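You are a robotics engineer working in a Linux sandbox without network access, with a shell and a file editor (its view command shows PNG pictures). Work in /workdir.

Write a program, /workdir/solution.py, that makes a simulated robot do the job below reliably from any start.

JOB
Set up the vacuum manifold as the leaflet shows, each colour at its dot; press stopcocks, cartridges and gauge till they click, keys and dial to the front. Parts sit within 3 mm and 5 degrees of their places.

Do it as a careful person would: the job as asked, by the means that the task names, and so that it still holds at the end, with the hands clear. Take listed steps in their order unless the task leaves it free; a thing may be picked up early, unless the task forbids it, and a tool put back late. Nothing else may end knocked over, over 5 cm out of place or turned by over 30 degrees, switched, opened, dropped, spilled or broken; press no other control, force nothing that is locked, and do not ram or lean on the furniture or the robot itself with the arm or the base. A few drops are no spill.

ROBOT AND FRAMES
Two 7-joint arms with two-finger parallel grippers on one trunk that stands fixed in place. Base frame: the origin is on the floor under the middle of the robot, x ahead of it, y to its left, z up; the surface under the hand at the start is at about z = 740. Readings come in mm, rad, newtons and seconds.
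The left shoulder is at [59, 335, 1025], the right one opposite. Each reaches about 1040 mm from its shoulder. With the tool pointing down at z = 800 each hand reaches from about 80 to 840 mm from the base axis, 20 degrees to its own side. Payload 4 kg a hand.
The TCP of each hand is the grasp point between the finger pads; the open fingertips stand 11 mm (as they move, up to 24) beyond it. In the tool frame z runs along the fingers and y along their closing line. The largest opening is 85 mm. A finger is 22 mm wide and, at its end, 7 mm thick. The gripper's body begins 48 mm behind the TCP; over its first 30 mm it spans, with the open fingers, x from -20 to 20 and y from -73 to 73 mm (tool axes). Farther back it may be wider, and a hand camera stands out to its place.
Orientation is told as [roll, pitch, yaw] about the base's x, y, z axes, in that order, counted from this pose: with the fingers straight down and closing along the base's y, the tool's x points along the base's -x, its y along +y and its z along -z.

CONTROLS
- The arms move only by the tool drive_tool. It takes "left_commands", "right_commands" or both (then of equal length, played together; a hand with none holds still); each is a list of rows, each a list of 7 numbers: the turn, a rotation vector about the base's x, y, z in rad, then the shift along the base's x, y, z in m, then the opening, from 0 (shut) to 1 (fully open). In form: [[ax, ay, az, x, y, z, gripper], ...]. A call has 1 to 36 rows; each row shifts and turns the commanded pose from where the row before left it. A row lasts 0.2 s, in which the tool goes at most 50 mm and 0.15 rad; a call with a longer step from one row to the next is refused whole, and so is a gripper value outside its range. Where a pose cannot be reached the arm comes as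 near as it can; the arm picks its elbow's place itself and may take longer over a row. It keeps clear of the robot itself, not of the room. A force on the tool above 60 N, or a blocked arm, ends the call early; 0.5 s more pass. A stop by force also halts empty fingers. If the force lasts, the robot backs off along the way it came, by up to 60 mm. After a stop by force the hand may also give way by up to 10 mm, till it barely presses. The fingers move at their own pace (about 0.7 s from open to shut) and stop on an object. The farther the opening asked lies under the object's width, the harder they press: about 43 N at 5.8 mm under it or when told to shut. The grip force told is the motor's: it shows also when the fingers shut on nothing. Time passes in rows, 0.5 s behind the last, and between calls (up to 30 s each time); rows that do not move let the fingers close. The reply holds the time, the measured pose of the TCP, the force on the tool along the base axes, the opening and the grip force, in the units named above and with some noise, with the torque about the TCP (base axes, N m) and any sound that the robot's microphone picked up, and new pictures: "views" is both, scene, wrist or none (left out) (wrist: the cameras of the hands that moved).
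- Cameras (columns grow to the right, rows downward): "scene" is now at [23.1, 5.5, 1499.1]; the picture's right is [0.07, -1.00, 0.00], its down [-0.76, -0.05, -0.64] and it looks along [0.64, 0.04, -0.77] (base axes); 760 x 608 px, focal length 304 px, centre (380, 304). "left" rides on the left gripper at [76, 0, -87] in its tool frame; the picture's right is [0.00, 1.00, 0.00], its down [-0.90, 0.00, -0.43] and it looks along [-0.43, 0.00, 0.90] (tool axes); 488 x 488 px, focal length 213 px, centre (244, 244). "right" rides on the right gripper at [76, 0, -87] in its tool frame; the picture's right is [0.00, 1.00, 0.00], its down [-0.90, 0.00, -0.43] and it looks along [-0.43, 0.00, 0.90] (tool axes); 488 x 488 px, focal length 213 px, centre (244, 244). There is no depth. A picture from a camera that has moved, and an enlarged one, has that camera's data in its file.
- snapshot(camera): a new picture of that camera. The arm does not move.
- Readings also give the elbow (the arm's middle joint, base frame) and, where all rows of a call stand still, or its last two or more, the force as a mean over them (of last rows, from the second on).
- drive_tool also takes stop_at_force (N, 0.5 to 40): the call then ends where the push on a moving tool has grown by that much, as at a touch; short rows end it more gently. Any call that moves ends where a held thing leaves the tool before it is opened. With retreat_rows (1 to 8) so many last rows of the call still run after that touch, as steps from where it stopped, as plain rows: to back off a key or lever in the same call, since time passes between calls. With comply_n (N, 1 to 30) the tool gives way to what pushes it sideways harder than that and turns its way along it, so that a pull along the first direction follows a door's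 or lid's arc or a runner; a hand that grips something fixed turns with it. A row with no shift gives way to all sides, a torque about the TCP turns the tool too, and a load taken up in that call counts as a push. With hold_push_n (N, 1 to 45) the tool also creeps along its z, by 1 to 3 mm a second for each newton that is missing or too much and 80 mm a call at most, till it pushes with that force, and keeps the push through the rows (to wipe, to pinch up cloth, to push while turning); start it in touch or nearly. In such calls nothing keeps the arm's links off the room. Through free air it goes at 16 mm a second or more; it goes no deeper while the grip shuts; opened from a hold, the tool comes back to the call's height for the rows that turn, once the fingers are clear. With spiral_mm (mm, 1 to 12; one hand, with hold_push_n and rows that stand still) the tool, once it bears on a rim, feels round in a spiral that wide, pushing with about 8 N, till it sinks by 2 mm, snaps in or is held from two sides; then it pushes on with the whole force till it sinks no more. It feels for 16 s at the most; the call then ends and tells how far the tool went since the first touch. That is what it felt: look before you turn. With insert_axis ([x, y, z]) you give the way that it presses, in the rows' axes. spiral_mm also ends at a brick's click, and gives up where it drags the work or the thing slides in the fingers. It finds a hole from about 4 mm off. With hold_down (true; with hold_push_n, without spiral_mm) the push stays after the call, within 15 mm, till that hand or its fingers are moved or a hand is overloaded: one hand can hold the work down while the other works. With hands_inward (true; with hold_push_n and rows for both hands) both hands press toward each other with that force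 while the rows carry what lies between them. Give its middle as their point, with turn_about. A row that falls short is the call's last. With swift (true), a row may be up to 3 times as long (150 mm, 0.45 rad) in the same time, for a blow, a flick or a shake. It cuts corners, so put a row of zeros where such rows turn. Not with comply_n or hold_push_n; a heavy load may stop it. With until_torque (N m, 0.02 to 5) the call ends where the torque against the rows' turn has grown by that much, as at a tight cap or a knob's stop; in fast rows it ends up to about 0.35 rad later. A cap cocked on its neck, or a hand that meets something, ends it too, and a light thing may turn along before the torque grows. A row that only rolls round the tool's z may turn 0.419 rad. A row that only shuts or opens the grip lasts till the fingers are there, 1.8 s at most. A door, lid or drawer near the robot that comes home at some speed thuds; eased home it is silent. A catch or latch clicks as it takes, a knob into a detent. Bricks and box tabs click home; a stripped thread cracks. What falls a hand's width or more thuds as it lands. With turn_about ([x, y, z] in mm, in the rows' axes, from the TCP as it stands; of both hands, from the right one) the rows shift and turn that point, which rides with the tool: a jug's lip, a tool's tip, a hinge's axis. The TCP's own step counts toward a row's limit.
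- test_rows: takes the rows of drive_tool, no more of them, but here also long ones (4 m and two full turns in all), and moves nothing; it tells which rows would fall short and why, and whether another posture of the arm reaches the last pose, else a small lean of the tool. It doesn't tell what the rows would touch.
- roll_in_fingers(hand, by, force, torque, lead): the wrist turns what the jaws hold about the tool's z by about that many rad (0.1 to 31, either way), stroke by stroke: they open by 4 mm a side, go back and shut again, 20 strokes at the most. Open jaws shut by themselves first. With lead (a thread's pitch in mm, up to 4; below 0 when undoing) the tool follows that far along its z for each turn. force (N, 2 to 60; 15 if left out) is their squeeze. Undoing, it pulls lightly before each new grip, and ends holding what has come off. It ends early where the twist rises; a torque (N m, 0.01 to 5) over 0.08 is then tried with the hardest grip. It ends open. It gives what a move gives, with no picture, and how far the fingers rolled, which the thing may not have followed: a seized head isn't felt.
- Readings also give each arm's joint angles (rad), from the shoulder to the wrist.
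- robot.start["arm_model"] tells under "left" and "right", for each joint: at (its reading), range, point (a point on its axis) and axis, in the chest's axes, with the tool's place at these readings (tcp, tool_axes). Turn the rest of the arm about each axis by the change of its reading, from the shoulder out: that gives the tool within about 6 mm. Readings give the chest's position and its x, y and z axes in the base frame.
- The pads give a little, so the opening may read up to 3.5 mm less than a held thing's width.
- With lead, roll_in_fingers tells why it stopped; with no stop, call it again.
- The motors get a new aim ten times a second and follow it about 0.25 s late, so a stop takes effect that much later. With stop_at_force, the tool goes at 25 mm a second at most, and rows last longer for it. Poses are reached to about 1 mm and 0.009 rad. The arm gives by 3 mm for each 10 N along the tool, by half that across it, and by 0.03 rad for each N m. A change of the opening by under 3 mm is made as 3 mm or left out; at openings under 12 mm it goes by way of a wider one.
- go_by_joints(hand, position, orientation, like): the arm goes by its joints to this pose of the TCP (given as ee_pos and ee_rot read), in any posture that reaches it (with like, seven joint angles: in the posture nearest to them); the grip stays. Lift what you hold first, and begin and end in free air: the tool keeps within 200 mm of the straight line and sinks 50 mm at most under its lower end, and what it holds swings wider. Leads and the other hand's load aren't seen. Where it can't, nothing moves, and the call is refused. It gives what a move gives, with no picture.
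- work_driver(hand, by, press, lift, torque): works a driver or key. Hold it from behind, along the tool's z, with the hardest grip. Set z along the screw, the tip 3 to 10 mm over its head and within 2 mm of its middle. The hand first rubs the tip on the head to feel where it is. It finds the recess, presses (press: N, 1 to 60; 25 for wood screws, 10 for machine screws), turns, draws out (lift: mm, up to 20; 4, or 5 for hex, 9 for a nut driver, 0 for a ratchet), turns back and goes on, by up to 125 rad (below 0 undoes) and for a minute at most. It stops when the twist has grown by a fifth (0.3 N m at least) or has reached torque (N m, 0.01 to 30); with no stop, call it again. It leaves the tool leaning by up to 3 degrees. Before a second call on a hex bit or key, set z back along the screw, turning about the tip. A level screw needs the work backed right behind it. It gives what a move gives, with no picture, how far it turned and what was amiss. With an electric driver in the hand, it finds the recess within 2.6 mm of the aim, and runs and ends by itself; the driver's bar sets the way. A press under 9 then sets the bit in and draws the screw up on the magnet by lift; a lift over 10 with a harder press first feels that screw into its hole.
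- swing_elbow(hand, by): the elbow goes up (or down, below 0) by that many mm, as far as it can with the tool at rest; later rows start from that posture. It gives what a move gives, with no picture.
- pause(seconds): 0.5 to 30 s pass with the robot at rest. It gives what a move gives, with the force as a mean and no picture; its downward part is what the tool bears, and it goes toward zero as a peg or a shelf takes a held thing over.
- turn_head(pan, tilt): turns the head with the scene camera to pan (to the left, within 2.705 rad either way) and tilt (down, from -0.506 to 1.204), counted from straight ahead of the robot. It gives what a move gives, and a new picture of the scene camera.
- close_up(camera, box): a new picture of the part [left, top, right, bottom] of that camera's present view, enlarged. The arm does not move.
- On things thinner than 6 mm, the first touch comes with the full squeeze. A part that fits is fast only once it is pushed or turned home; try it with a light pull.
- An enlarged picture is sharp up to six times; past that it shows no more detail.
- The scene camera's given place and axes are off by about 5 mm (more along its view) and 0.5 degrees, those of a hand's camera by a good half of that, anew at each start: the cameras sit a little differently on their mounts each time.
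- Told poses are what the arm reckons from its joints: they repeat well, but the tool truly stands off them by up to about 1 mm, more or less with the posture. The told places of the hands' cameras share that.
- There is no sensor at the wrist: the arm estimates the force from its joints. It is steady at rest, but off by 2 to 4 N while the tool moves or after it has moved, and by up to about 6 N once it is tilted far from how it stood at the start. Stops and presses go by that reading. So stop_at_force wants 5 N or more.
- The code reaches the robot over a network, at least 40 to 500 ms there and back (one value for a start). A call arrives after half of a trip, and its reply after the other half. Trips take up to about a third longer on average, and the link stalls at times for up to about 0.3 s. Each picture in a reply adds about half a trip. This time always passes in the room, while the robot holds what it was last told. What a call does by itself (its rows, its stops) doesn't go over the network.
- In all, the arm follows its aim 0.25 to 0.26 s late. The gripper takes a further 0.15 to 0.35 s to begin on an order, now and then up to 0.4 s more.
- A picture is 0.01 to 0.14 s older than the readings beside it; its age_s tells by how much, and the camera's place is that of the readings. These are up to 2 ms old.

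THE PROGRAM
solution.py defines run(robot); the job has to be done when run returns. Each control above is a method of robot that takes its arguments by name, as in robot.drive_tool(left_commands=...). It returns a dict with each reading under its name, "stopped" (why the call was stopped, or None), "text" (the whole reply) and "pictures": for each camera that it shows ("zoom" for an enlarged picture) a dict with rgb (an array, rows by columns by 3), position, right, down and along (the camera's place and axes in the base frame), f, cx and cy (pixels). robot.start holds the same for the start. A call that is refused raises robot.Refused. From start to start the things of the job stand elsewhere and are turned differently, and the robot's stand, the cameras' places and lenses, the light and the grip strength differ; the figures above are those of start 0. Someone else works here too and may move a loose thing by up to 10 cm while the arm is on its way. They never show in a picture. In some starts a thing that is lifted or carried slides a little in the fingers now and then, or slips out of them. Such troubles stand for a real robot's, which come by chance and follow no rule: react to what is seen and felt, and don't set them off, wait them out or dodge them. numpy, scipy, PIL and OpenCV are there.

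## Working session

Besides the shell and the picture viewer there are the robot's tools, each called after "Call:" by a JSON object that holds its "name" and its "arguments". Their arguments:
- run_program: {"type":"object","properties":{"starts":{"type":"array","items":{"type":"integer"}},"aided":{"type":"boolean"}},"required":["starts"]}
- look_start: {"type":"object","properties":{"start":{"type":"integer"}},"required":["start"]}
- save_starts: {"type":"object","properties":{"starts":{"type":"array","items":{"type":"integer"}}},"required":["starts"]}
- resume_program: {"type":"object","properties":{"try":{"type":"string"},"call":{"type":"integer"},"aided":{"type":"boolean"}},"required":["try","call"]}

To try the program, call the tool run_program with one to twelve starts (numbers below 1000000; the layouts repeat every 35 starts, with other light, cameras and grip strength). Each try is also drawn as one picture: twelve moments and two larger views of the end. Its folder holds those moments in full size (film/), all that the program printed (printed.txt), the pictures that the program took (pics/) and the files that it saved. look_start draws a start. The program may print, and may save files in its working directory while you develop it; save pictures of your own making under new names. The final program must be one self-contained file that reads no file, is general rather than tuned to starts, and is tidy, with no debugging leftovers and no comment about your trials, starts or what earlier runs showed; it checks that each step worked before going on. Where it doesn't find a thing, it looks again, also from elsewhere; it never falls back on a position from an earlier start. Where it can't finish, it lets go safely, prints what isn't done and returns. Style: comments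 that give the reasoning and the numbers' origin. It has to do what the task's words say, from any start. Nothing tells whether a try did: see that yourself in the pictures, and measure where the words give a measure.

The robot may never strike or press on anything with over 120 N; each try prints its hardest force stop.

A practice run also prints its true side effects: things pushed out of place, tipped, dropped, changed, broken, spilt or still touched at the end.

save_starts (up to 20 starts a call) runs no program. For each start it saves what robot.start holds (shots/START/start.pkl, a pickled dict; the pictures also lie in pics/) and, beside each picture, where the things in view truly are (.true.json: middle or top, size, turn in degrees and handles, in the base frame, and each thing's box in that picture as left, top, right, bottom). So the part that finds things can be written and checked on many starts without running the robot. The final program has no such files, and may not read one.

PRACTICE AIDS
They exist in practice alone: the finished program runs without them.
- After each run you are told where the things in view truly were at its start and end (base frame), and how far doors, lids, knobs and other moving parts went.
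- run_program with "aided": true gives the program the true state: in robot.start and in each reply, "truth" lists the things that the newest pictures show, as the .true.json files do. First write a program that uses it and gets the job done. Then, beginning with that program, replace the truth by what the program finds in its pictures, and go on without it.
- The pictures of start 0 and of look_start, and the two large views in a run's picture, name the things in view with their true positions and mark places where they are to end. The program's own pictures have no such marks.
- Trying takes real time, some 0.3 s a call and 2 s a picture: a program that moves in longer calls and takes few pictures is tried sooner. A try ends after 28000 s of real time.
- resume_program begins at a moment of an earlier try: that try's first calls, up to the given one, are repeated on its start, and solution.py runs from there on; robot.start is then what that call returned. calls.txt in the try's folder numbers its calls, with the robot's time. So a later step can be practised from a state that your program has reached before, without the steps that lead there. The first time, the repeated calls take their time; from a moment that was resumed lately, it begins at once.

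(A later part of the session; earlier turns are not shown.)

```bash
cd /workdir; cat src/d_plan.py src/e_hand.py
```

```text
# ------------------------------------------------------------------ planning

DOWN = spin(np.pi, Y)                       # the tool with its fingers down, closing along y
UPPER_ARM, FOREARM, WRIST_TO_TCP = 421, 314, 310        # from the robot's arm model
LENS = (76.3, 0, -86.7)                     # the hand's camera in the tool's frame


def wrist_of(tools):
    return origin(tools) - WRIST_TO_TCP * tools[..., :3, 2]


def posture(shoulder, tools):
    """For an arm with its elbow up: the wrist as seen from the shoulder, and the last three
    joints' roll (0 with the hand bent downward), bend and twist (0 with the camera outward)."""
    wrist = wrist_of(tools) - shoulder
    stretch, way = norm(wrist)[..., None], unit(wrist)
    cosine = np.clip((FOREARM ** 2 + stretch ** 2 - UPPER_ARM ** 2) / (2 * FOREARM * stretch), -1, 1)
    forearm = way * cosine - unit(Z - way * way[..., 2:]) * np.sqrt(1 - cosine ** 2)
    x, y, z = (dot(forearm, tools[..., :3, i]) for i in range(3))
    aside, fingers = unit(np.cross(Z, way)), tools[..., :3, 2]
    roll = np.arctan2(dot(fingers, aside), dot(fingers, np.cross(aside, forearm)))
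    return wrist, roll, np.arccos(np.clip(z, -1, 1)), np.arctan2(y, x)


def strain(shoulder, tools):
    """A cost that is 0 in easy postures and infinite past the limits of fine control: an arm
    all but straight, a wrist over the shoulder, near the trunk or about to flip over, a joint at
    its end."""
    wrist, roll, bend, twist = posture(shoulder, tools)
    excess = np.maximum(0, [(value - easy) / (limit - easy) for value, easy, limit in (
        (norm(wrist), 640, 715), (norm(wrist[..., :2]), 400, 320), (wrist[..., 0], 280, 180),
        (abs(roll), 1.1, 1.5), (bend, 0.7, 0.45), (bend, 1.6, 1.9), (abs(twist), rad(90), rad(145)),
        (tilt(tools @ DOWN), 0, rad(61)))])
    return np.where(excess.max(0) > 1, np.inf, 2 * (excess ** 2).sum(0))


def between(shoulder, start, end):
    """Poses on a way that swings the wrist round the shoulder, and that turns the last joint
    the way it can go, which need not be the shorter one."""
    ends = np.array([start, end])
    wrist, _, _, twist = posture(shoulder, ends)
    bearing = np.arctan2(wrist[:, 1], wrist[:, 0])
    local = spin(-bearing) @ attitude(ends)
    lean = unit(np.cross(-Z, local[:, :3, 2])) * tilt(local @ DOWN)[:, None]
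    yaw = heading(pose(turn=-lean) @ local)
    values = np.c_[bearing, norm(wrist[:, :2]), origin(ends)[:, 2], twist + wrapped(yaw - twist), lean]
    count = 2 + int(max(norm(origin(end) - origin(start)) / 35, abs(np.diff(values[:, 3]))[0] / 0.1,
                        norm(rotvec(inv(start) @ end)) / 0.1))
    bearing, radius, height, yaw, *lean = np.linspace(*values, count).T
    turns = spin(bearing) @ pose(turn=np.transpose(lean)) @ spin(yaw) @ spin(np.pi, X)
    spots = (shoulder + radius[:, None] * spin(bearing)[:, :3, 0] + WRIST_TO_TCP * turns[:, :3, 2])
    return pose(np.c_[spots[:, :2], height]) @ turns


def pinches(width, bearings, leans, depth):
    """Tool poses that pinch the z axis, with the fingertips' lowest corner at height 0.
    A leaning pad is set so that the axis enters it within `depth` of that height."""
    side = np.where(leans < 0, -1.0, 1.0)[:, None]
    aside = np.minimum(11 * np.cos(leans), depth / np.maximum(np.tan(abs(leans)), 1e-6))[:, None]
    corner = -11 * side * X + finger_reach(width) * Z
    tools = pose(side * aside * X) @ spin(leans, Y) @ DOWN @ pose(-corner)
    return (spin(bearings)[:, None] @ tools).reshape(-1, 4, 4)


ACROSS, ALONG, ANY_WAY = rad([0, 180]), rad([90, 270]), circle(24)
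LEANS = rad(np.arange(-52.5, 53, 7.5))
# `spot` is where the fingertips end, in the part's frame: as deep as leaves them clear of its
# seat. `widths` are the opening when holding and when coming or going. In a grip that is not
# `firm` the part swings when it is pushed.
Grip = namedtuple('Grip', 'spot widths bearings cost leans depth firm', defaults=(0, LEANS, 2, True))
GRIPS = {
    'vial': [Grip((0, 0, 28), (18, 26), ANY_WAY), Grip((0, 0, 38), (18, 26), ANY_WAY, 1)],
    'chamber': [Grip((x, 0, 45), (58, 66), ACROSS, abs(x) / 15) for x in (0, -20, 20, -40, 40)],
    'plate': [Grip((x, 0, 6.8), (58, 66), ACROSS, abs(x) / 15) for x in (0, -20, 20, -40, 40)] + [
        Grip((STATION['blue'], 0, 18.8), (13, 21), ANY_WAY, 4)],
    # The key is too narrow to bear a pad. The fingers go beside it, and open only so far as
    # the next station leaves room; else they take the collar above it.
    'stopcock': [Grip((0, 0, 12), (13.6, 18.5), ALONG),
                 Grip((0, 0, 25.8), (13.6, 21), ANY_WAY, 1, depth=0.5, firm=False)],
    'gauge': [Grip((0, 0, 32), (16, 24), ACROSS), Grip((0, 0, 33), (44, 52), ALONG, 2)],
    # From a lean of 30 degrees on, the pads pass under the flange and hold the barrel along
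    # 20 mm; else they meet the flange alone.
    'cartridge': [Grip((0, 0, 15), (15, 27), ANY_WAY, 0, LEANS[abs(LEANS) > rad(29)], 5.5),
                  Grip((0, 0, 22), (15, 27), ANY_WAY, 0.5, LEANS[abs(LEANS) > rad(44)], 5.5),
                  Grip((0, 0, 45), (20.8, 28), ANY_WAY, firm=False)]}
# Tool poses in a part's frame, with the grip and the cost of each.
Options = namedtuple('Options', 'tools grips costs')


def spread(grips):
    """All the tool poses that these grips allow."""
    groups = [pose(g.spot) @ pinches(g.widths[0], g.bearings, g.leans, g.depth) for g in grips]
    grips = [grip for grip, group in zip(grips, groups) for _ in group]
    return Options(np.concatenate(groups), grips, np.array([grip.cost for grip in grips], float))


def poor_sight(kind, tools):
    """A cost on grasps in which the camera doesn't see the part's foot, or a stopcock's key."""
    _, behind, above = unit(carry(tools, [LENS])[:, 0]).T
    # The gauge's case hides its foot up to 35 degrees off its axis; the collar hides the key from
    # as far behind it on.
    need = {'gauge': 38, 'plate': 0, 'chamber': 0}.get(kind, 25)
    return (np.clip((rad(need) - np.arccos(above)) / rad(12), 0, 1.5)
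            + np.clip((np.arcsin(behind) - rad(33)) / rad(3), 0, 4) * (kind == 'stopcock'))


@lru_cache
def upright_grasps(kind):
    tools, grips, costs = spread(GRIPS[kind])
    return Options(tools, grips, costs + poor_sight(kind, tools))


def for_pushing(options):
    """The options with a cost on weak grips that outweighs a stopover."""
    return options._replace(costs=options.costs + [11 * (not grip.firm) for grip in options.grips])


def pokes(thing):
    """Ways to press on a part's top: flat with shut fingers, or else with the edge of the
    fingertips, held 6 mm apart so that they bear on the rim and not in the bore."""
    top = (0, 0, thing.height)
    return spread([Grip(top, (0, 0), ANY_WAY, 0, rad([0]), 1),
                   Grip(top, (6, 6), ANY_WAY, 2, rad([-30, -15, 15, 30]), 0)])


def level_frame(kind, at):
    """A fallen part's frame turned so that x runs to its top and y is level; for the gauge, as
    level as a pair of its sides can be."""
    roll = np.arctan2(-at[2, 1], -at[2, 0])
    return spin(np.round(roll / rad(90)) * rad(90) if kind == 'gauge' else roll) @ spin(rad(-90), Y)


def lying_grips(length, radius, corners, middles, widths):
    """Grips in a level frame; the fingertips end 2 mm over what the part lies on, or else 3.5.
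    A hand can't lean by more than 60 degrees, so one that is to stand a part up slants by about
    45 and holds it with a corner of the pads. Upright fingers can only move it to a better place:
    by its sides or, next to a wall, by its two ends."""
    slants = rad([-52.5, -45, -37.5, 37.5, 45, 52.5])
    ways = ([(x, 0, widths, ACROSS, slants, i / 2) for i, x in enumerate(corners)]
            + [(x, 0, own or widths, ACROSS, rad([0]), i) for i, (x, own) in enumerate(middles)]
            + [(length / 2, y, (length, length + 8), ALONG, rad([0]), 2 + abs(y) / 7) for y in (0, -7, 7)])
    return [Grip((x, y, gap - radius), widths, bearings, cost + gap - 2, leans, 0.01, False)
            for x, y, widths, bearings, leans, cost in ways for gap in (2, 3.5)]


BY_TIP = (-4.5, (5.8, 14))
LYING = {'vial': lying_grips(52, 9, (40, 46), ((26, None), (5, None), (47, None)), (18, 26)),
         'stopcock': lying_grips(31.9, 6.8, (28.5, 30, 31.5), ((17, None), (37, None), BY_TIP), (13.6, 21)),
         'cartridge': lying_grips(62, 9, (36, 26), ((30, None), (8, None), (62, (20.8, 28))), (15, 27)),
         'gauge': lying_grips(65.6, 8, (43.6,), ((43.6, None),), (44, 52)),
         'gauge on its rim': lying_grips(65.6, 12, (43.6,), ((43.6, None),), (16, 24))}


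def grasps(thing, at):
    """The ways to take a part that stands or lies at this pose."""
    if tilt(at) < rad(30) or not thing.small:
        return upright_grasps(thing.kind)
    frame = level_frame(thing.kind, at)
    on_rim = thing.kind == 'gauge' and abs(frame[1, 1]) > 0.5
    tools, grips, costs = spread(LYING['gauge on its rim' if on_rim else thing.kind])
    tools = frame @ tools
    if thing.kind == 'stopcock':        # the fingers have to come down past the key
        key = (thing.shape[-2:].skin(2) - np.arange(0, 30, 2)[:, None, None] * at[2, :3]).reshape(-1, 3)
        for i, (tool, grip) in enumerate(zip(tools, grips)):
            if union(map(fingers_shape, grip.widths)).moved(tool).distance(key).min() < 0.8:
                costs[i] = np.inf
    return Options(tools, grips, costs + poor_sight(thing.kind, tools))


@lru_cache
def hand_skin(*widths):
    """Points on the fingers and on the rest of the hand, at all these openings."""
    return (np.vstack([fingers_shape(width).skin(4) for width in widths]),
            wrist_shape(max(widths)).skin(13))


class Heights:
    """Maps of how high things stand, each grown sideways by a margin. A hand that is above them
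    can also come and go straight down and up."""

    MARGINS = (2, 4, 8, 15, 25)
    CORNER, SIZE = np.array([100, -700]), np.array([1100, 1600])

    def __init__(self, shape, leaflet, table):
        # Till the leaflet has been seen, the hands keep to the near half of the table.
        fence = leaflet.at if leaflet.seen else pose((*table.mean(0), TABLE_Z), rad(-90) * Z)
        self.to_leaflet, self.side = inv(fence), table[0, 1]
        self.maps = {m: np.full(self.SIZE[::-1], TABLE_Z, np.float32) for m in self.MARGINS}
        # A solid whose top slopes is drawn in terraces: each reaches out to the next corners down.
        terraces = []
        for corners in shape.corners():
            tops = np.unique(corners[:, 2].round())[::-1]
            for top, below in zip(tops, tops[1:] if len(tops) > 1 else tops):
                terraces.append((min(top + 0.5, corners[:, 2].max()), corners[corners[:, 2] > below - 0.6]))
        for top, corners in sorted(terraces, key=lambda terrace: terrace[0]):
            hull = cv2.convexHull(np.rint((corners[:, :2] - self.CORNER) * 16).astype(np.int32))
            for margin, heights in self.maps.items():
                cv2.fillConvexPoly(heights, hull, top, shift=4)
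                cv2.polylines(heights, [hull], True, top, 2 * margin - 1, shift=4)

    def ground(self, points, margin=2):
        cell = np.clip(np.rint(points[..., :2] - self.CORNER), 0, self.SIZE - 1).astype(int)
        return self.maps[margin][cell[..., 1], cell[..., 0]]

    def lift(self, points, margin):
        """How far these points have to rise to be above everything."""
        # The leaflet's slope is carried on sideways, 80 mm farther back, to fence off the wall
        # and what stands along it.
        x, y, _ = np.moveaxis(carry(self.to_leaflet, points), -1, 0)
        slope = TABLE_Z + (y + margin + 5 - 80 * (abs(x) > 216 + margin)) / np.tan(LEAFLET_LEAN)
        return (np.maximum(self.ground(points, margin), slope) - points[..., 2]).max(-1)

    def crowding(self, tool, widths):
        """A cost for how close the hand comes to other things while it shuts or opens."""
        fingers, wrist = (carry(tool, skin) for skin in hand_skin(*widths))
        if wrist[:, 1].min() < self.side:       # a second wall stands just past the table's right edge
            return np.inf
        for near, far, cost in zip(self.MARGINS, self.MARGINS[1:], (np.inf, 3, 1.2, 0.4)):
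            if self.lift(fingers, near) > -1.2 or self.lift(wrist, far) > -5:
                return cost
        return 0


Plan = namedtuple('Plan', 'cost hand grasp grip goal')


def best_plan(hand, heights, start, goals, options, penalty=0):
    """The cheapest grasp and goal to take a part from `start` (None if it is in the hand).
    Crowding is slow to work out, so it is added in the order of the other costs."""
    tools, grips, costs = options
    total = costs + strain(hand.shoulder, goals[:, None] @ tools) + np.reshape(penalty, (-1, 1))
    if start is not None:
        total += strain(hand.shoulder, start @ tools)
    best, known = Plan(np.inf, hand, None, None, None), {}
    for g, t in zip(*np.unravel_index(np.argsort(total, axis=None), total.shape)):
        cost = total[g, t]
        if cost >= best.cost:
            break
        for at in (start, goals[g]):
            if at is not None and cost < best.cost:
                tool = at @ tools[t]
                key = (tool.round(2) + 0.0).tobytes(), grips[t].widths
                if key not in known:
                    known[key] = heights.crowding(tool, grips[t].widths)
                cost += known[key]
        if cost < best.cost:
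            best = Plan(cost, hand, tools[t], grips[t], g)
    return best

# --------------------------------------------------------------------- hands

class Trouble(Exception):
    """A step did not work. The room's model is left so that it can be tried again."""


@contextmanager
def carrying_on():
    """Tells of a trouble and goes on after the block."""
    try:
        yield
    except Trouble as trouble:
        print(trouble)


class Link:
    """Calls the robot, and keeps its latest readings and the clicks that it has heard."""

    def __init__(self, robot):
        self.robot, self.readings, self.clicks = robot, dict(robot.start), 0

    def __call__(self, control, **arguments):
        try:
            reply = getattr(self.robot, control)(**arguments)
        except self.robot.Refused as refusal:
            raise Trouble(f'{control} was refused: {refusal}') from refusal
        self.readings.update(reply)
        self.clicks += any(line.startswith('heard') and ('snap' in line or 'click' in line)
                           for line in reply['text'].splitlines())
        return reply


class Hand:
    FULL_WIDTH = 85
    GIVE = 0.7          # mm that the arm yields for each newton, as measured pressing down

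    def __init__(self, link, side):
        self.link, self.side = link, side
        self.sign = 1 if side == 'left' else -1
        self.shoulder = np.array([59, 335 * self.sign, 1025])
        self.camera, self.bias, self.pictures = Camera(shift=3, turn=0.35), np.zeros(3), 0
        self.lens = View(link.readings['pictures'][side], self.camera, None)
        self.eye = inv(self.at) @ self.lens.told
        self.opening = self.FULL_WIDTH
        # The thing held, its pose in the tool's frame, and the kind of grip.
        self.load = self.hold = self.style = None
        # Out of the other hand's way, out of the head's view, and short of the side wall.
        spot, yaw = ((380, 560, 1000), 215) if side == 'left' else ((420, -330, 1000), 180)
        self.rest = pose(spot, rad(yaw) * Z) @ DOWN

    def reading(self, name):
        return np.array(self.link.readings[f'{self.side}_{name}'], float)

    @property
    def at(self):
        turn = Rotation.from_euler('xyz', self.reading('ee_rot')).as_rotvec()
        return pose(self.reading('ee_pos') + self.bias, turn) @ DOWN

    @property
    def width(self):
        return float(self.reading('grip_width'))

    @property
    def force(self):
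        return self.reading('contact_force')

    @property
    def rolls(self):
        """Whether the fingers hold a stopcock's or port's round stem, which they don't square."""
        return self.width < 14.5

    @property
    def resting(self):
        return norm(origin(self.at) - origin(self.rest)) < 20

    @property
    def flipped(self):
        """Whether the wrist has gone over to its mirrored posture, which the planning doesn't know."""
        roll, bend = self.reading('joint angles')[4:6]
        return bend < 0 or abs(roll) > 2

    @property
    def shape(self):
        return fingers_shape(self.width) + wrist_shape(self.width)

    def rows(self, poses, step=45):
        """Rows that lead through these poses, by at most `step` mm and 0.14 rad a row."""
        rows = []
        for a, b in zip(poses, poses[1:]):
            turn, shift = rotvec(b @ inv(a)), origin(b) - origin(a)
            count = int(max(norm(shift) / step, norm(turn) / 0.14)) + 1
            rows += [[*(turn / count), *(shift / count / 1000), self.opening / self.FULL_WIDTH]] * count
        return rows

    def drive(self, rows, **options):
        """Plays the rows; tells why they were cut short, if they were."""
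        stopped = None
        while rows and not stopped:
            commands = {f'{self.side}_commands': np.array(rows[:36]).tolist()}
            stopped = self.link('drive_tool', views='none', **commands, **options)['stopped']
            rows = rows[36:]
        if self.load:
            self.load.at = self.at @ self.hold
            if self.width < self.style.widths[0] / 3 or 'left the tool' in (stopped or ''):
                self.lose()
        return stopped

    def lose(self):
        """Gives up a load that has slipped. The fingers may have caught it again by an edge; that
        hold won't last, so it is then set down on the spot."""
        thing, self.load = self.load, None
        thing.found = False
        self.grip(0)
        if self.width > 0.5:
            height = self.at[2, 3]
            self.shift(min(TABLE_Z + 25 - height, 0) * Z, 5, stop_at_force=8)
            self.grip(self.width + 12)
            self.shift((height - self.at[2, 3]) * Z, 10)
        raise Trouble(f'the {thing.name} slipped out of the fingers')

    def take(self, thing, grip):
        self.load, self.hold, self.style = thing, inv(self.at) @ thing.at, grip
        thing.host = None

    def shift(self, by, step=45, **options):
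        return self.drive(self.rows([np.eye(4), pose(by)], step), **options)

    def settle(self, goal, tries=3):
        """Closes in on a pose nearby. The motors' aims come in steps of 1 mm and 0.5 degrees,
        so half of that is as near as it is sure to get."""
        for _ in range(tries):
            miss = origin(goal) - origin(self.at)
            if max(*abs(miss[:2]), abs(miss[2]) / 2) < 0.55 and norm(rotvec(goal @ inv(self.at))) < 0.01:
                return
            if self.drive(self.rows([self.at, goal], 20)):
                raise Trouble(f'the {self.side} hand was stopped')
        if norm(origin(goal) - origin(self.at)) > 2.5:
            raise Trouble(f'the {self.side} hand does not get there')

    def grip(self, opening):
        self.opening = min(opening, self.FULL_WIDTH)
        self.shift((0, 0, 0))

    def sink(self, height):
        """Goes down till it bears with 8 N on something that is expected at about this height.
        The stop makes the arm give way, so that it is left with no load, sideways or down."""
        way = pose(np.outer([self.at[2, 3], min(self.at[2, 3], height + 10), height - 12], Z))
        if not self.drive(self.rows(way[:2], 5) + self.rows(way[1:], 2), stop_at_force=8):
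            self.shift((self.at[2, 3] - height + 12) * Z, 8)

    def unload(self, free):
        """Backs off till the push is gone; `free` is the force read before the touch."""
        for _ in range(4):
            push = (self.force - free)[2]
            if push < 3:
                return
            self.shift(0.9 * self.GIVE * push * Z, 8)

    def wiggle(self, radius, rise=-12):
        """Goes twice round a small circle, lifted or else bearing down with 9 N, and eases off."""
        turn = np.arange(17) * np.pi / 4
        way = np.c_[radius * np.cos(turn), radius * np.sin(turn), rise * np.minimum(turn / np.pi, 1)]
        start = origin(self.at)
        aim = origin(self.at) if self.drive(self.rows(pose([0 * Z, *way, way[-1] * Z]))) else start + way[-1] * Z
        self.shift((origin(self.at) - aim) * Z, 8)

    def press(self, free, most, lowest, over):
        """Pushes down by about 4 N at a time till something clicks, the push is at its most,
        or the hand is under the height `lowest`; then backs off. Past the first 5 N, which give
        the fingertips a hold, it pushes harder only when it is `over` that point."""
        clicks, aim = self.link.clicks, origin(self.at)
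        for _ in range(25):
            push, at = self.force - free, origin(self.at)
            if self.link.clicks > clicks or push[2] > most or at[2] < lowest:
                break
            # The arm swerves under load, which shows as a side force or as a drift; both are
            # steered against, to keep the push straight.
            miss = (over - at)[:2]
            step = np.append(0.15 * push[:2] + 0.6 * miss * (push[2] > 5 or norm(miss) < 2),
                             -3 * (push[2] < 5 or norm(miss) < 2))
            aim = origin(self.at) if self.shift(step, 3) else aim + step
        self.shift(origin(self.at) - aim, 8)
        self.unload(free)

    def unwind(self):
        """Brings the wrist's joints to the middle of their ranges, high over the table."""
        self.shift(max(1000 - self.at[2, 3], 0) * Z)
        bearing = np.arctan2(*(origin(self.at) - self.shoulder)[1::-1])
        spot = self.shoulder + spin(bearing)[:3, :3] @ (480, 0, -25)
        self.link('go_by_joints', hand=self.side, position=spot.tolist(),
                  orientation=[0, 0, float(wrapped(bearing + np.pi))],
                  like=[float(-self.sign * bearing), 0.5, 0, 1.5, 0, 1.2, 0])

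    def cross(self, rows, edge):
        """Plays the rows of a long move with the elbow kept up, which the planning counts on, and
        off the wall past the table's right `edge`. Tells why they were cut short, if they were."""
        stopped = None
        while rows and not stopped:
            # The elbow goes sideways by up to 300 mm for each rad that a leaning hand turns, and
            # follows the hand by 0.6 of its way. The arm is about 70 mm thick there.
            steps = np.array(rows)
            drift = np.cumsum(300 * norm(steps[:, :3]) + 600 * np.maximum(-steps[:, 4], 0))
            count = 1 + np.searchsorted(drift, max(self.reading('elbow')[1] - edge - 70, 40))
            stopped, rows = self.drive(rows[:count]), rows[count:]
            way, elbow = unit(wrist_of(self.at) - self.shoulder), self.reading('elbow') - self.shoulder
            aside = unit(elbow - way * (elbow @ way)) @ unit(np.cross(way, Z))
            if not -0.35 < aside < (0.35 if self.reading('elbow')[1] > edge + 130 else 0.07):
                self.link('swing_elbow', hand=self.side, by=150)
        return stopped

    def picture(self, points=None):
        """The whole view, or the square that holds these points, enlarged up to three times."""
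        if points is None:
            picture = self.link('snapshot', camera=self.side)['pictures'][self.side]
        else:
            self.lens.told = self.at @ self.eye
            q, full = self.lens.pixel(points), self.lens.size.min()
            side = int(np.clip(np.ptp(q, axis=0).max(), full / 3, full))
            corner = np.clip((q.min(0) + q.max(0) - side) / 2, 0, full - side).astype(int)
            frame = [*corner.tolist(), *(corner + side).tolist()]
            picture = self.link('close_up', camera=self.side, box=frame)['pictures']['zoom']
        # The tool's told place is steadily a millimetre or so off its camera's. That would count
        # twice where a part is turned round on its way, so the mean of it is added to the readings.
        self.pictures += 1
        self.bias += (picture['position'] - carry(self.at, LENS)) / self.pictures
        return picture
```

```bash
cd /workdir; cat src/f_room.py
```

```text
# ---------------------------------------------------------------------- room

# A thing counts as found from this colour score and this share of its edges on. Right matches
# come to about twice as much; wrong ones fail at least one of the two.
SURE_SCORE, SURE_EDGES = 0.2, 0.45


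def level(at, slide=6, turn=5):
    """The freedom of something that stands at a known height."""
    return freedom(at, [slide * X, slide * Y], [rad(turn) * Z])


def around(*things, margin=15):
    """Points that frame these things with some room to spare."""
    return np.vstack([thing.middle + (thing.size / 2 + margin) * np.vstack([np.eye(3), -np.eye(3)])
                      for thing in things])


class Room:
    """Knows where everything is, keeps that up to date, and moves the hands through it."""

    def __init__(self, link):
        self.link = link
        self.hands = [Hand(link, side) for side in ('left', 'right')]
        self.camera, self.table = Camera(shift=6, turn=0.5), WORK_AREA
        self.base, self.plate = Thing('base', base_shape()), Thing('plate', plate_shape())
        self.chamber, self.gauge = Thing('chamber', chamber_shape()), Thing('gauge', gauge_shape())
        self.leaflet = Thing('leaflet', leaflet_shape())
        self.racks = [Thing('rack', rack_shape(length)) for length in SLOTS]
        self.vials, self.stopcocks, self.cartridges = (
            [Thing(kind, shape(colour), colour) for colour in COLOURS] for kind, shape in (
                ('vial', vial_shape), ('stopcock', stopcock_shape), ('cartridge', cartridge_shape)))
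        # In the order in which they are looked for: what is found can't be taken for the rest.
        self.things = [self.base, self.plate, self.leaflet, *self.racks, self.gauge,
                       *self.stopcocks, *self.cartridges, self.chamber, *self.vials]

    # ---- the model

    def solids(self, without=()):
        return union(t.placed for t in self.things if t.known and t not in without)

    def stack(self, thing):
        """The thing with all that stands in it."""
        return [thing] + [t for t in self.things if t.found and t.host and t.host.rests_on(thing)]

    def move(self, thing, to):
        change = to @ inv(thing.at)
        for member in self.stack(thing):
            member.at = change @ member.at

    def whole(self, thing):
        """A stand-in that has the shape of the thing's whole stack."""
        shape = union(t.shape.moved(inv(thing.at) @ t.at) for t in self.stack(thing))
        return thing.copy(shape)

    def holder(self, thing):
        return next((hand for hand in self.hands if hand.load is thing), None)

    def heights(self, hand=None, without=()):
        """What stands on the table; for a hand that includes the other one at rest."""
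        solids = self.solids([hand and hand.load, *without])
        if hand:
            other = self.hands[hand is self.hands[0]]
            solids += other.shape.moved(other.rest)
        return Heights(solids, self.leaflet, self.table)

    # ---- moving

    def clear_height(self, hand, heights, tools, *openings):
        """How far the hand with its load has to rise from these poses to pass over everything."""
        points = np.vstack(hand_skin(round(hand.width), *openings))
        if hand.load:
            points = np.vstack([points, carry(hand.hold, hand.load.shape.skin(6))])
        return heights.lift(carry(tools, points), 15) + 15

    def travel(self, hand, goal, opening=None):
        """Goes straight up, across at a clear height and straight down. A load is kept as low as
        that allows, so that it doesn't fall far if it slips."""
        other = self.hands[hand is self.hands[0]]
        if goal is not hand.rest and not other.resting:
            self.travel(other, other.rest)
        if hand.flipped:
            hand.unwind()
        way = between(hand.shoulder, hand.at, goal)
        opening = hand.opening if opening is None else opening
        lift = self.clear_height(hand, self.heights(hand), way, opening or round(hand.width))
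        need = way[:, 2, 3] + lift
        if need.max() > 1150:
            raise Trouble(f'there is no way for the {hand.side} hand')
        if hand.load:
            need = np.maximum(maximum_filter1d(need, 3), min(way[[0, -1], 2, 3]))
            way[:, 2, 3] = np.minimum(np.maximum.accumulate(need), np.maximum.accumulate(need[::-1])[::-1])
        else:
            way[:, 2, 3] = np.maximum(way[:, 2, 3], np.max(need[lift > 0], initial=0))
        # The arm rounds corners off, so it waits a row at each.
        step = 30 if hand.load else 45
        rows = hand.rows([hand.at, way[0], way[0]], step)
        hand.opening = opening
        stopped = hand.cross(rows + hand.rows([*way, way[-1], goal], step), self.table[0, 1])
        if stopped or norm(origin(hand.at) - origin(goal)) > 10:
            raise Trouble(f'the {hand.side} hand did not get there ({stopped})')

    def park(self):
        for hand in self.hands:
            if not hand.resting:
                self.travel(hand, hand.rest)

    # ---- looking

    def view(self, hand, points=None):
        picture = hand.picture(points)
        return View(picture, hand.camera, hand.shape.moved(hand.at)).balance(self.solids())

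    def overview(self):
        """The table as the head sees it, enlarged four times, put together from six tiles."""
        self.park()
        tiles = [[self.link('close_up', camera='scene', box=[u, v, u + 190, v + 152])['pictures']['zoom']
                  for u in (95, 285, 475)] for v in (170, 322)]
        picture = dict(tiles[0][0], rgb=np.vstack([np.hstack([t['rgb'] for t in row]) for row in tiles]))
        blind = union(hand.shape.moved(hand.at) for hand in self.hands)
        view = View(picture, self.camera, blind).balance(self.solids())
        self.table = table_area(view)
        return view

    def viewpoint(self, hand, thing, attitudes):
        """(cost, tool pose) for a good look at a thing: near, in the clear part of the picture,
        and from about 40 degrees off the vertical, since a vial's band shows only from the side."""
        middle, reach = thing.middle, 140 + 0.4 * thing.size
        spots = np.vstack([grid(middle + height * Z, 150, 50) for height in (60, 100, 140, 180)])
        tools = (pose(spots)[:, None] @ attitudes).reshape(-1, 4, 4)
        eyes = tools @ hand.eye
        sight = middle - origin(eyes)
        right, down, along = (dot(sight, eyes[:, :3, i]) for i in range(3))
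        slant = np.arccos(-unit(sight)[:, 2])
        along = np.maximum(along, 1)
        cost = (strain(hand.shoulder, tools) + ((norm(sight) - reach) / 50) ** 2
                + ((slant - rad(38)) / rad(8 if thing.kind == 'vial' else 14)) ** 2
                + (right / along / 0.4) ** 2 + ((down / along + 0.2) / 0.25) ** 2)
        if thing.kind == 'stopcock':        # the key's direction shows best from the front or back
            cost += 10 * (unit(sight) @ thing.at[:3, 0]) ** 2
        heights, skin = self.heights(hand), thing.placed.skin(thing.size / 8)
        others = self.solids([hand.load, *self.stack(thing)])
        load = hand.load.shape.moved(hand.hold) if hand.load else union([])
        best = np.inf, None
        for i in np.argsort(cost)[:80]:
            if cost[i] >= best[0]:
                break
            if (self.clear_height(hand, heights, tools[i], hand.FULL_WIDTH) <= 0
                    and not heights.crowding(tools[i], (hand.FULL_WIDTH,)) > 1):
                rays = skin - origin(eyes[i])
                screens = others + load.moved(tools[i])
                hidden = screens.cast(origin(eyes[i]), unit(rays))[0] < norm(rays) - 3
                best = min(best, (cost[i] + 8 * hidden.mean(), tools[i]), key=lambda b: b[0])
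        return best

    def look_at(self, thing, hand=None, twists=(-60, 0, 60)):
        """Takes a hand to where it sees the thing well; gives that hand."""
        options = []
        for hand in [hand] if hand else self.hands:
            outward = spin(np.arctan2(*(thing.middle - hand.shoulder)[1::-1]))
            attitudes = np.array([outward @ spin(rad(lean), Y) @ spin(rad(180 + twist)) @ DOWN
                                  for lean in (15, 0, -15, -30, -45) for twist in twists])
            options.append((*self.viewpoint(hand, thing, attitudes), hand))
        _, tool, hand = min(options, key=lambda option: option[0] + 2 * option[2].resting)
        if tool is None:
            raise Trouble(f'there is no view of the {thing.name}')
        self.travel(hand, tool)
        return hand

    def trial(self, view, thing, motions, reach):
        """(share of edges found, pose) of a fit that starts up to `reach` mm off."""
        # A rack's shadow looks much like the rack, so what stands in it is measured with it.
        copy, own = (self.whole(thing), self.stack(thing)) if thing in self.racks else (thing.copy(), [thing])
        span = int(np.clip(reach * view.scale(thing.middle), 4, 30))
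        shares = fit([view], {copy: motions}, self.solids(own), (span, span, max(span // 2, 4), 4, 3))
        return shares[copy], copy.at

    def in_fingers(self, view, thing, slides, turns, reach):
        """A trial of a held part whose height is known. Seen from the side, the last millimetre of
        that height would pass for a slide or a swing, so there it is left open during the fit."""
        slant = np.arccos(-unit(thing.middle - origin(view.at))[2])
        play = min(0.3 * np.tan(slant) ** 2, 2) * Z
        share, at = self.trial(view, thing, freedom(thing.at, [*slides, play], turns), reach)
        return share, raised(at, thing.at[2, 3] - at[2, 3])

    def in_seat(self, view, thing, fast):
        """A trial of a part that has been put in. Unless it is `fast`, a push fit may stand up to
        6 mm proud; it may also lean, which takes a tall one's top out of one fit's reach."""
        leans = [(0, 0, 0)] + [rad(6) * way for way in spin(circle(6))[:, :3, 0] if thing.kind in PUSH_FITS]
        home, trials = thing.at, []
        for proud, lean in itertools.product((0,) if fast else (0, PUSH_FITS[thing.kind] + 1), leans):
            thing.at = home @ pose(proud * Z, lean)
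            loose = freedom(thing.at, [0.5 * X, 0.5 * Y, 3 * Z], rad([2 * X, 2 * Y, 5 * Z]))
            trials.append(self.trial(view, thing, loose, reach=4))
        thing.at, best = home, max(share for share, _ in trials)
        return next(trial for trial in trials if trial[0] > best - 0.08)    # ties go to the plainer start

    def measure(self, view, thing, motions, reach=3, least=SURE_EDGES):
        """Moves the thing to where it fits the view; tells whether it does."""
        share, at = self.trial(view, thing, motions, reach)
        if share > least:
            self.move(thing, at)
        return share > least

    def spot(self, view, thing, stances, places, step, least=(SURE_SCORE, SURE_EDGES)):
        """Searches by colours, then fits the edges; tells whether the thing was found."""
        before, labels = thing.at, view.unexplained(self.solids(self.stack(thing)))
        score, at = search(view, labels, self.whole(thing), stances, places, step)
        if score < least[0]:
            return False
        self.move(thing, at)
        found, thing.found = thing.found, True
        if self.measure(view, thing, level(at), 2 + thing.size / 30, least[1]):
            return True
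        self.move(thing, before)
        thing.found = found
        return False

    def track(self, view, thing, radius):
        """Looks for a thing within this distance of where it was: by its edges alone, which
        also works where it shows only in part, and unless that fits well, by its colours too."""
        share, at = self.trial(view, thing, level(thing.at), min(radius, 3 + thing.size / 60))
        if share < 0.8 and self.spot(view, thing, [attitude(thing.at)], grid(origin(thing.at), radius, 2),
                                     2, least=(0.1, max(share, SURE_EDGES))):
            return True
        if share > SURE_EDGES:
            self.move(thing, at)
        return share > SURE_EDGES

    def find_key(self, view, stopcock, at, within):
        """This pose of a stopcock, turned by up to `within` to where its key shows. The body fits
        whichever way the small key points, so the key is fitted alone, from starts 8 degrees apart."""
        others = view.within(self.solids([stopcock]) + stopcock.shape[:-2].moved(at), 0, view.size)
        span = int(np.clip(1.3 * view.scale(origin(at)), 3, 30))
        best = SURE_EDGES, 0
        for start in np.arange(-within, within + 0.01, rad(8)):
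            key = Thing('key', stopcock.shape[-2:], at=at @ spin(start))
            share = fit([view], {key: freedom(key.at, 0.4 * np.eye(3), [rad(4) * key.at[:3, 2]])},
                        others, (span, 3))[key]
            turn = heading(inv(at) @ key.at)
            best = max(best, (share - 0.15 * min(abs(turn) / rad(6), 1), turn))    # ties stay put
        return at @ spin(best[1])

    def review(self, view):
        """Marks as lost whatever this view shows to be gone from its place."""
        for thing in self.things:
            if thing.found and not thing.host and not self.holder(thing) and view.shows(thing):
                labels = view.unexplained(self.solids(self.stack(thing)))
                score, _ = matches(view, labels, self.whole(thing), [attitude(thing.at)],
                                   grid(origin(thing.at), 6, 1.5))[0]
                thing.found = score > -0.2

    def find(self, view, thing, least=(SURE_SCORE, SURE_EDGES)):
        """Looks all over the table for a thing that stands on it."""
        step = 3 if thing.small else 6
        places = grid(np.append(self.table.mean(0), TABLE_Z), 800, step)
        stances = spin(np.zeros(1) if thing.kind in ROUND else circle(60))
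        if thing is self.leaflet:       # it only has to be kept clear of, so its colours will do
            places, stances, least = places + 200 * X, spin(rad(np.arange(-120, -59, 3))), (least[0], -1)
        places = places[(in_area(places, self.table) | (thing is self.leaflet))
                        & view.inside(view.pixel(places))]
        if thing is not self.leaflet and self.leaflet.found:
            places = places[self.heights().lift(places[:, None], 2) < 1]
        return len(places) > 0 and self.spot(view, thing, stances, places, step, least)

    def resting_places(self, centre, radius, step, without=()):
        """Spots on the table and on what stands on it, short of the leaflet."""
        heights, places = self.heights(without=without), grid(centre, radius, step)
        places[:, 2] = heights.ground(places)
        return places[(heights.lift(places[:, None], 2) < 1) & (places[:, 2] < TABLE_Z + 110)
                      & in_area(places, self.table)]

    def find_fallen(self, view, thing):
        """Looks for a part that may lie or stand any way round, and on anything."""
        places = self.resting_places(thing.middle, 700, 5)
        places = places[view.inside(view.pixel(places))]
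        if not len(places):
            return
        thing.host = None
        stances = np.vstack([thing.stances(tilt_, 5) for tilt_ in rad([0, 90, 180] if thing.small else [0])])
        score, at = search(view, view.unexplained(self.solids()), thing, stances, places, 5)
        if score < SURE_SCORE:
            return
        # It is measured from close by; right fits have 0.7 of their edges, wrong ones up to 0.6.
        mark = Thing('mark', rod(thing.size / 2, both(7), 'any'), at=pose(carry(at, thing.height / 2 * Z)))
        best = SURE_EDGES
        for twists in ((-60, 0, 60), (-100, 100)):
            if best < 0.7:
                close = self.view(self.look_at(mark, twists=twists), around(mark, margin=30))
                for share, at in self.guesses(close, thing, origin(mark.at)):
                    if share > best:
                        best, thing.at, thing.found = share, at, True

    def guesses(self, view, thing, spot):
        """Yields (share of edges found, pose) for a part near this spot, one for each tilt."""
        others, places = self.solids([thing]), self.resting_places(spot, 30, 3, [thing])
        labels, heights = view.unexplained(others), self.heights(without=[thing])
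        part = Thing(thing.kind, thing.shape, thing.colour)
        for tilt_ in rad([0, 60, 90, 120, 180] if thing.small else [0]):
            score, part.at = search(view, labels, part, part.stances(tilt_, 3), places, 3)
            if score < SURE_SCORE:
                continue
            for spans in ((24, 18, 14), (14, 10, 6), (6, 4, 3)):
                if part.kind == 'stopcock' and spans[0] < 10:
                    part.at = self.find_key(view, thing, part.at, np.pi)
                loose = freedom(part.at, 4 * np.eye(3), rad(10) * np.eye(3), about=part.middle)
                share = fit([view], {part: loose}, others, spans)[part]
            upright = tilt(part.at) < rad(8)
            if upright:
                part.at = pose(carry(part.at, 10 * Z) - 10 * Z) @ spin(heading(part.at))
            # One view tells the distance to 3 mm or so. The part is moved along the line of sight
            # till it touches what is under it; what is beside it doesn't count.
            skin, sight = part.placed.skin(2), part.middle - origin(view.at)
            under = heights.ground(skin + 4.5 * np.array([X, -X, Y, -Y])[:, None]).min(0)
            gap = min((skin[:, 2] - under).min() + part.depths(upright), key=abs)
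            yield share, pose(-gap * (abs(gap) < 8) * sight / sight[2]) @ part.at

    def find_rack(self, view, rack, parts):
        """Finds a rack as it is stocked, and which part is in which slot. It takes three of
        them to make sure of a rack."""
        def slot(x, part):
            return pose((x, 0, RACK_TOP - ENTRY[part.kind]))

        holes = SLOTS[round(rack.size)]
        if not rack.found:
            # The long rack is told from the short one, and end from end, by its gauge.
            bare = rack.copy(rack.shape + union(t.shape.moved(slot(holes[-1], t))
                                                for t in parts if t is self.gauge))
            if not self.find(view, bare, least=(SURE_SCORE, 0)):
                return
            rack.at = bare.at
        labels = view.unexplained(self.solids([rack, *parts]))
        for part in parts:
            part.host = rack
        best = [[matches(view, labels, part, [attitude(rack.at)],
                         grid(origin(rack.at @ slot(x, part)), 15, 1.5), 1)[0] for x in holes]
                for part in parts]
        scores = np.array([[score for score, _ in row] for row in best])
        pairs = [(i, k) for i, k in zip(*linear_sum_assignment(-scores)) if scores[i, k] > SURE_SCORE]
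        if len(pairs) < 3:
            return
        offsets = [origin(best[i][k][1]) - origin(rack.at @ slot(holes[k], parts[i])) for i, k in pairs]
        rack.found = True
        self.move(rack, pose(np.median(offsets, 0)) @ rack.at)
        for i, k in pairs:
            parts[i].home = Seat(rack, slot(holes[k], parts[i]), turns=24)
            parts[i].at, parts[i].found = parts[i].home.at, True
        self.measure(view, rack, level(rack.at), reach=5)

    def take_stock(self, view):
        """Looks in this view for all that is not known."""
        stock = dict(zip(self.racks, ([self.gauge, *self.stopcocks], self.cartridges)))
        for thing in self.things:
            if any(part.home is None for part in stock.get(thing, ())):
                self.find_rack(view, thing, stock[thing])
            elif not thing.found:
                if thing.kind not in PUSH_FITS and not (thing.seen and thing.small):
                    self.find(view, thing)
                if thing.seen and not thing.found and thing.kind in ENTRY:
                    self.find_fallen(view, thing)

    def missing(self, wanted=None):
        return [thing for thing in wanted or self.things if not thing.found]

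    def survey(self, wanted=None):
        """Looks for all that is not known: with the head, then from the hands till the wanted
        things are found. Gives the head's view."""
        overview = self.overview()
        self.review(overview)
        self.take_stock(overview)
        last = [thing.middle[:2] for thing in self.missing(wanted) if thing.seen]
        sweep = self.table[0] + [(250, 1000), (520, 1000), (520, 690), (250, 690), (250, 380), (520, 380)]
        for x, y in (*last, *sweep):
            if self.missing(wanted):
                # Aiming 40 mm over the table keeps the fingers above anything that is not yet known.
                area = Thing('area', rod(130, (0, 1), 'any'), at=pose((x, y, TABLE_Z + 40)))
                with carrying_on():
                    self.take_stock(self.view(self.look_at(area)))
        if self.missing(wanted):
            raise Trouble('not found: ' + ', '.join(thing.name for thing in self.missing(wanted)))
        return overview

    def calibrate(self):
        """Works out how the three cameras sit. Seen with a hand turned three ways, the base
        seems to wander by that camera's offset; the fit stops that. Tells whether it worked."""
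        views = [self.survey([self.base, self.leaflet])]
        for hand, twist in itertools.product(self.hands, (-75, 0, 75)):
            self.look_at(self.base, hand, [twist])
            views.append(self.view(hand, self.base.placed.corners().reshape(-1, 3)))
        self.park()
        base, rest, leads = self.base.copy(), self.solids([self.base]), []
        for view in views:
            _, base.at = search(view, view.unexplained(rest), base, [attitude(self.base.at)],
                                grid(origin(self.base.at), 30, 2), 2)
            adrift = freedom(base.at, 4 * np.eye(3), rad(0.7) * np.eye(3))
            if fit([view], {base: adrift}, rest, (14, 10, 6, 4))[base] > SURE_EDGES:
                leads.append(edges(view, base, rest, 3))
        base.at, cameras = self.base.at, [self.camera] + [hand.camera for hand in self.hands]
        # What the head saw before it was calibrated is up to 20 mm off.
        for thing in self.things:
            thing.found, thing.at, thing.host, thing.home = False, np.eye(4), None, None
        # The base's edges lie close side by side, so each view keeps to those that it has matched
        # by itself till the cameras nearly agree.
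        return len(leads) >= len(views) - 1 and fit(
            views, {base: level(base.at)}, rest, (60, 6, 4, 3), cameras, leads)[base] > SURE_EDGES
```

```bash
cd /workdir; sed -n 1,260p src/g_job.py
```

```text
# ----------------------------------------------------------------------- job

ATTEMPTS = 14       # for each part


def goals_of(seats):
    """One seat's ways round, or the poses of many seats."""
    return seats[0].poses if len(seats) == 1 else np.array([seat.at for seat in seats])


class Job:
    def __init__(self, robot):
        self.link = Link(robot)
        self.room = room = Room(self.link)
        # The leaflet's steps 2 to 7. Step 1 only shows the base, which stays where it stands.
        self.steps = [
            {t: Seat(room.base, pose((STATION[t.colour], 0, 21)), turns=24) for t in room.vials},
            {room.chamber: Seat(room.base, pose((0, 0, 14)), turns=2)},
            {room.plate: Seat(room.chamber, pose((0, 0, 65)))},
            {t: Seat(room.plate, pose((STATION[t.colour], 0, 19)), clicks=True) for t in room.stopcocks},
            {room.gauge: Seat(room.plate, pose((GAUGE_STATION, 0, 19.5)), clicks=True)},
            {t: Seat(host, pose((0, 0, 25)), turns=24, clicks=True)
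             for t, host in zip(room.cartridges, room.stopcocks)}]
        self.clicked, self.done = set(), set()

    def prepare(self):
        room = self.room
        for hand in room.hands:
            hand.unwind()       # the last joint starts near one end of its range
        for hand in room.hands:
            hand.cross(hand.rows(between(hand.shoulder, hand.at, hand.rest)), room.table[0, 1])
        self.link('turn_head', pan=0.14, tilt=0.9)      # to the middle of the work area
        if not any(room.calibrate() for _ in range(3)):
            raise Trouble('the cameras do not agree on where the base is')
        room.survey()

    # ---- choosing

    def choose(self, thing, seats, penalty=0, anew=False, start=None):
        """The best plan to take a part to one of these seats: from where it is, or as it is held;
        or else `anew` from a stopover, which is at `start` if that is known."""
        room, hand = self.room, None if anew else self.room.holder(thing)
        if hand:
            options = Options(inv(hand.hold)[None], [hand.style], np.zeros(1))
        else:
            start = start if anew else thing.at
            options = grasps(thing, np.eye(4) if start is None else start)
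        if seats[0].clicks:
            options = for_pushing(options)
        return min((best_plan(hand, room.heights(hand, [thing]), start, goals_of(seats), options, penalty)
                    for hand in ([hand] if hand else room.hands)), key=lambda plan: plan.cost)

    def table_seats(self, thing, stances):
        """Free places on the table, well away from its edges."""
        room = self.room
        spots = grid(origin(room.base.at), 400, 50)
        spots = spots[in_area(spots, room.table, 120 + thing.size / 2)]
        poses = (pose(spots)[:, None] @ stances).reshape(-1, 4, 4)
        free = room.heights(without=[thing]).lift(carry(poses, thing.shape.skin(15)), 25) < 1
        return [Seat(None, at) for at in poses[free]]

    def stands(self, thing):
        """Places to stand a part up and take it anew: its rack's free slots, or else the table."""
        if not thing.home:
            return self.table_seats(thing, spin(circle(1 if thing.kind in ROUND else 8)))
        slots = [t.home for t in self.room.things if t.kind == thing.kind
                 and (t is thing or t.host is not t.home.host)]
        return [Seat(slot.host, slot.local @ spin(a)) for slot in slots for a in circle(12)]

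    def beds(self, thing):
        """Places to lay a fallen part down, the same side up."""
        flat = inv(level_frame(thing.kind, thing.at))
        flat = raised(flat, -thing.shape.moved(flat).corners()[..., 2].min())
        return self.table_seats(thing, spin(circle(12)) @ flat)

    def as_held(self, thing):
        """Places to lower a part onto the table, tilted as it is."""
        stance = raised(attitude(thing.at), thing.at[2, 3] - thing.placed.corners()[..., 2].min())
        return self.table_seats(thing, spin(circle(8)) @ stance)

    def relay(self, thing, stops, seats, best):
        """(plan, stopover) on the way to one of these seats, if that beats `best`."""
        if len(stops) < 2 or not seats:
            return best
        starts = goals_of(stops)[:, None]
        options = grasps(thing, stops[0].at)
        tools, _, costs = for_pushing(options) if seats[0].clicks else options
        onward = np.min([(costs + strain(hand.shoulder, starts @ tools)
                          + strain(hand.shoulder, goals_of(seats)[:, None] @ tools).min(0)).min(1)
                         for hand in self.room.hands], 0)
        for _ in range(8):
            plan = self.choose(thing, stops, onward + 3)
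            if plan.cost >= best[0].cost:
                break
            # The second leg's cost was a guess that left crowding out.
            stop = stops[plan.goal]
            extra = self.choose(thing, seats, anew=True, start=stop.at).cost - onward[plan.goal]
            if plan.cost + extra < best[0].cost:
                best = plan._replace(cost=plan.cost + extra), stop
            if extra < 4:
                break
            onward[norm(origin(starts[:, 0]) - origin(stop.at)) < 1] += extra
        return best

    def plan(self, thing, seat, doubt=0):
        """A plan and the seat that it leads to: the part's own, or else a stopover.
        `doubt` adds to the cost of going straight there."""
        direct = self.choose(thing, [seat])
        best = direct._replace(cost=direct.cost + doubt), seat
        if best[0].cost > 9:
            best = self.relay(thing, self.stands(thing), [seat], best)
        if np.isinf(best[0].cost) and thing.fallen:
            best = self.relay(thing, self.beds(thing), self.stands(thing), best)
        return best

    def sequence(self, step):
        """The order in which the parts of a step get least in each other's way."""
        def effort(thing):
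            cost = self.choose(thing, [step[thing]]).cost
            return cost if cost < 9 else min(cost, 7 + self.choose(thing, [step[thing]], anew=True).cost, 50)

        @lru_cache
        def best(todo):
            options = []
            for thing in todo:
                cost, before, thing.at = effort(thing), thing.at, step[thing].at
                later, order = best(tuple(t for t in todo if t is not thing))
                thing.at = before
                options.append((cost + later, [thing] + order))
            return min(options, key=lambda option: option[0], default=(0, []))

        return best(tuple(step))[1]

    # ---- taking

    def pick(self, thing, seat):
        """Takes the part up, in a way that suits this seat. Tells whether there is such a way."""
        room = self.room
        plan, _ = self.plan(thing, seat)
        if np.isfinite(plan.cost):
            self.glance(plan.hand, thing, thing.at @ plan.grasp, plan.grip.widths[1])
            plan, _ = self.plan(thing, seat)
        if np.isinf(plan.cost):
            return False
        hand, heights, (shut, open_) = plan.hand, room.heights(plan.hand), plan.grip.widths
        tool = thing.at @ plan.grasp
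        above = heights.lift(carry(tool, np.vstack(hand_skin(shut, open_))), 8) + 12
        room.travel(hand, raised(tool, above), open_)
        # A last look, from where the arm's own error is nearly that of the grasp.
        view = room.view(hand, around(thing))
        if view.shows(thing) and not room.track(view, thing, 6):
            raise Trouble(f'the {thing.name} is not where it was')
        tool = thing.at @ plan.grasp
        hand.settle(raised(tool, above))
        if hand.shift((origin(tool) - origin(hand.at)) * Z, 5, stop_at_force=10):
            if hand.at[2, 3] > tool[2, 3] + 2:
                hand.shift(above * Z)
                thing.root.found = False
                raise Trouble(f'the fingers met something over the {thing.name}')
            tool[2, 3] = hand.at[2, 3] + 1      # it was what the part rests on
        hand.settle(tool, tries=2)
        hand.grip(0)
        if abs(hand.width - shut + 0.3) > 2.5:
            width = hand.width
            hand.grip(max(width + 5, open_))
            hand.shift(above * Z, 20)
            thing.found = False
            raise Trouble(f'the fingers shut to {width} mm, which is not the {thing.name}')
        # The fingers have centred the part and squared it; its height is still that of its seat.
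        hold = inv(hand.at) @ thing.at
        rolls = hand.rolls and not thing.fallen
        squared = spin(rotvec(hand.at @ inv(thing.at @ plan.grasp))[2] * (not rolls), thing.at[2, :3])
        thing.at = hand.at @ pose(-origin(hold @ plan.grasp)[1] * Y) @ hold @ squared
        view = room.view(hand, around(thing))
        if view.shows(thing):
            share, at = room.in_fingers(view, thing, [X, Y], [rad(4 if rolls else 0.1) * Z], 3)
            thing.at = at if share > SURE_EDGES else thing.at
        hand.take(thing, plan.grip)
        hand.shift((ENTRY[thing.kind] + 5) * Z, 6)
        return True

    def shove(self, thing):
        """Pushes a fallen part 25 mm along with the shut fingers, to where it has more room."""
        room, skin, options = self.room, thing.placed.skin(3), []
        # That is low on a part that lies, and topples one that stands on its head.
        centre = thing.middle + (np.ptp(skin[:, 2]) / 4 - 7.5) * Z
        tips = pinches(0, circle(12), rad([0, -25, 25]), 0)
        for hand in room.hands:
            heights, beside = room.heights(hand, [thing]), room.heights(hand)
            for way, gap in itertools.product(spin(circle(24))[:, :3, 0], (13, 18)):
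                start = pose(centre - (((centre - skin) @ way).max() + gap) * way)
                tight = sum(3 * (heights.lift(skin + 25 * way, margin) > 2) for margin in Heights.MARGINS)
                costs = tight + strain(hand.shoulder, start @ tips)
                if in_area(centre + 40 * way, room.table, 60) or way @ (origin(room.base.at) - centre) > 0:
                    options += [(cost, hand, heights, beside, start @ tip, (gap + 15) * way)
                                for cost, tip in zip(costs, tips)]
        best = np.inf, None, None, None
        for cost, hand, heights, beside, tool, push in sorted(options, key=lambda option: option[0]):
            if cost < best[0] and np.isfinite(beside.crowding(tool, (0, 0))):
                cost += max(heights.crowding(pose(share * push) @ tool, (0, 0)) for share in (0, 0.5, 1))
                best = min(best, (cost, hand, tool, push), key=lambda option: option[0])
        _, hand, tool, push = best
        if not hand:
            raise Trouble(f'there is no way to get at the {thing.name}')
        room.travel(hand, raised(tool, room.clear_height(hand, room.heights(hand), tool, 0)), 0)
        if not hand.shift((origin(tool) - origin(hand.at)) * Z, 5, stop_at_force=10):
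            hand.shift(push, 3, stop_at_force=8)
        thing.found = False

    def glance(self, hand, thing, tool, opening=None):
        """Measures a thing, and checks on all else in view, with the hand already turned as it
        is in `tool`. If the thing is not there, it looks once more from elsewhere."""
        room = self.room
        _, tool = room.viewpoint(hand, thing, attitude(tool)[None])
        for tool in (tool, None):
            if tool is None:
                room.look_at(thing, hand)
            else:
                room.travel(hand, tool, opening)
            view = room.view(hand)
            room.review(view)
            if room.missing():
                break
            if room.track(view, thing, 12):
                if thing.kind == 'stopcock':
                    thing.at = room.find_key(view, thing, thing.at, np.pi)
                return
        else:
            if thing.host in room.racks and room.track(view, thing.host, 5):
                thing.host = None       # the rack is still there, so the part has left it
            thing.root.found = False
        raise Trouble('moved: ' + ', '.join(thing.name for thing in room.missing()))

    # ---- putting

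    def sight(self, hand, seat):
        """Measures the seat from over it, where the camera's error is that which it had in
        measuring the part. Gives the view, if it showed the seat."""
        room, thing = self.room, hand.load
        # A rack has few edges, so it takes a wider view.
        mark = Thing('seat', rod(70 if seat.host in room.racks else 30, (0, 1), 'any'),
                     at=raised(seat.at, ENTRY[thing.kind]))
        view = room.view(hand, around(thing, mark))
        if not seat.frame or thing is room.plate or room.track(view, seat.frame, 5):
            return view
        self.glance(hand, seat.frame, hand.at)

    def approach(self, hand, seat, aside):
        """Brings the part over its seat, `aside` mm toward the seat's back."""
        room, thing = self.room, hand.load
        for _ in range(3):
            plan = self.choose(thing, [seat])
            if np.isinf(plan.cost):
                raise Trouble(f'the {thing.name} does not go to its place held like this')
            tool = pose(aside * seat.at[:3, 1]) @ seat.poses[plan.goal] @ plan.grasp
            if seat.frame and thing is room.plate:      # from above, it hides its seat
                self.glance(hand, seat.frame, tool)
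            before = seat.at
            room.travel(hand, raised(tool, room.clear_height(hand, room.heights(hand), tool)))
```

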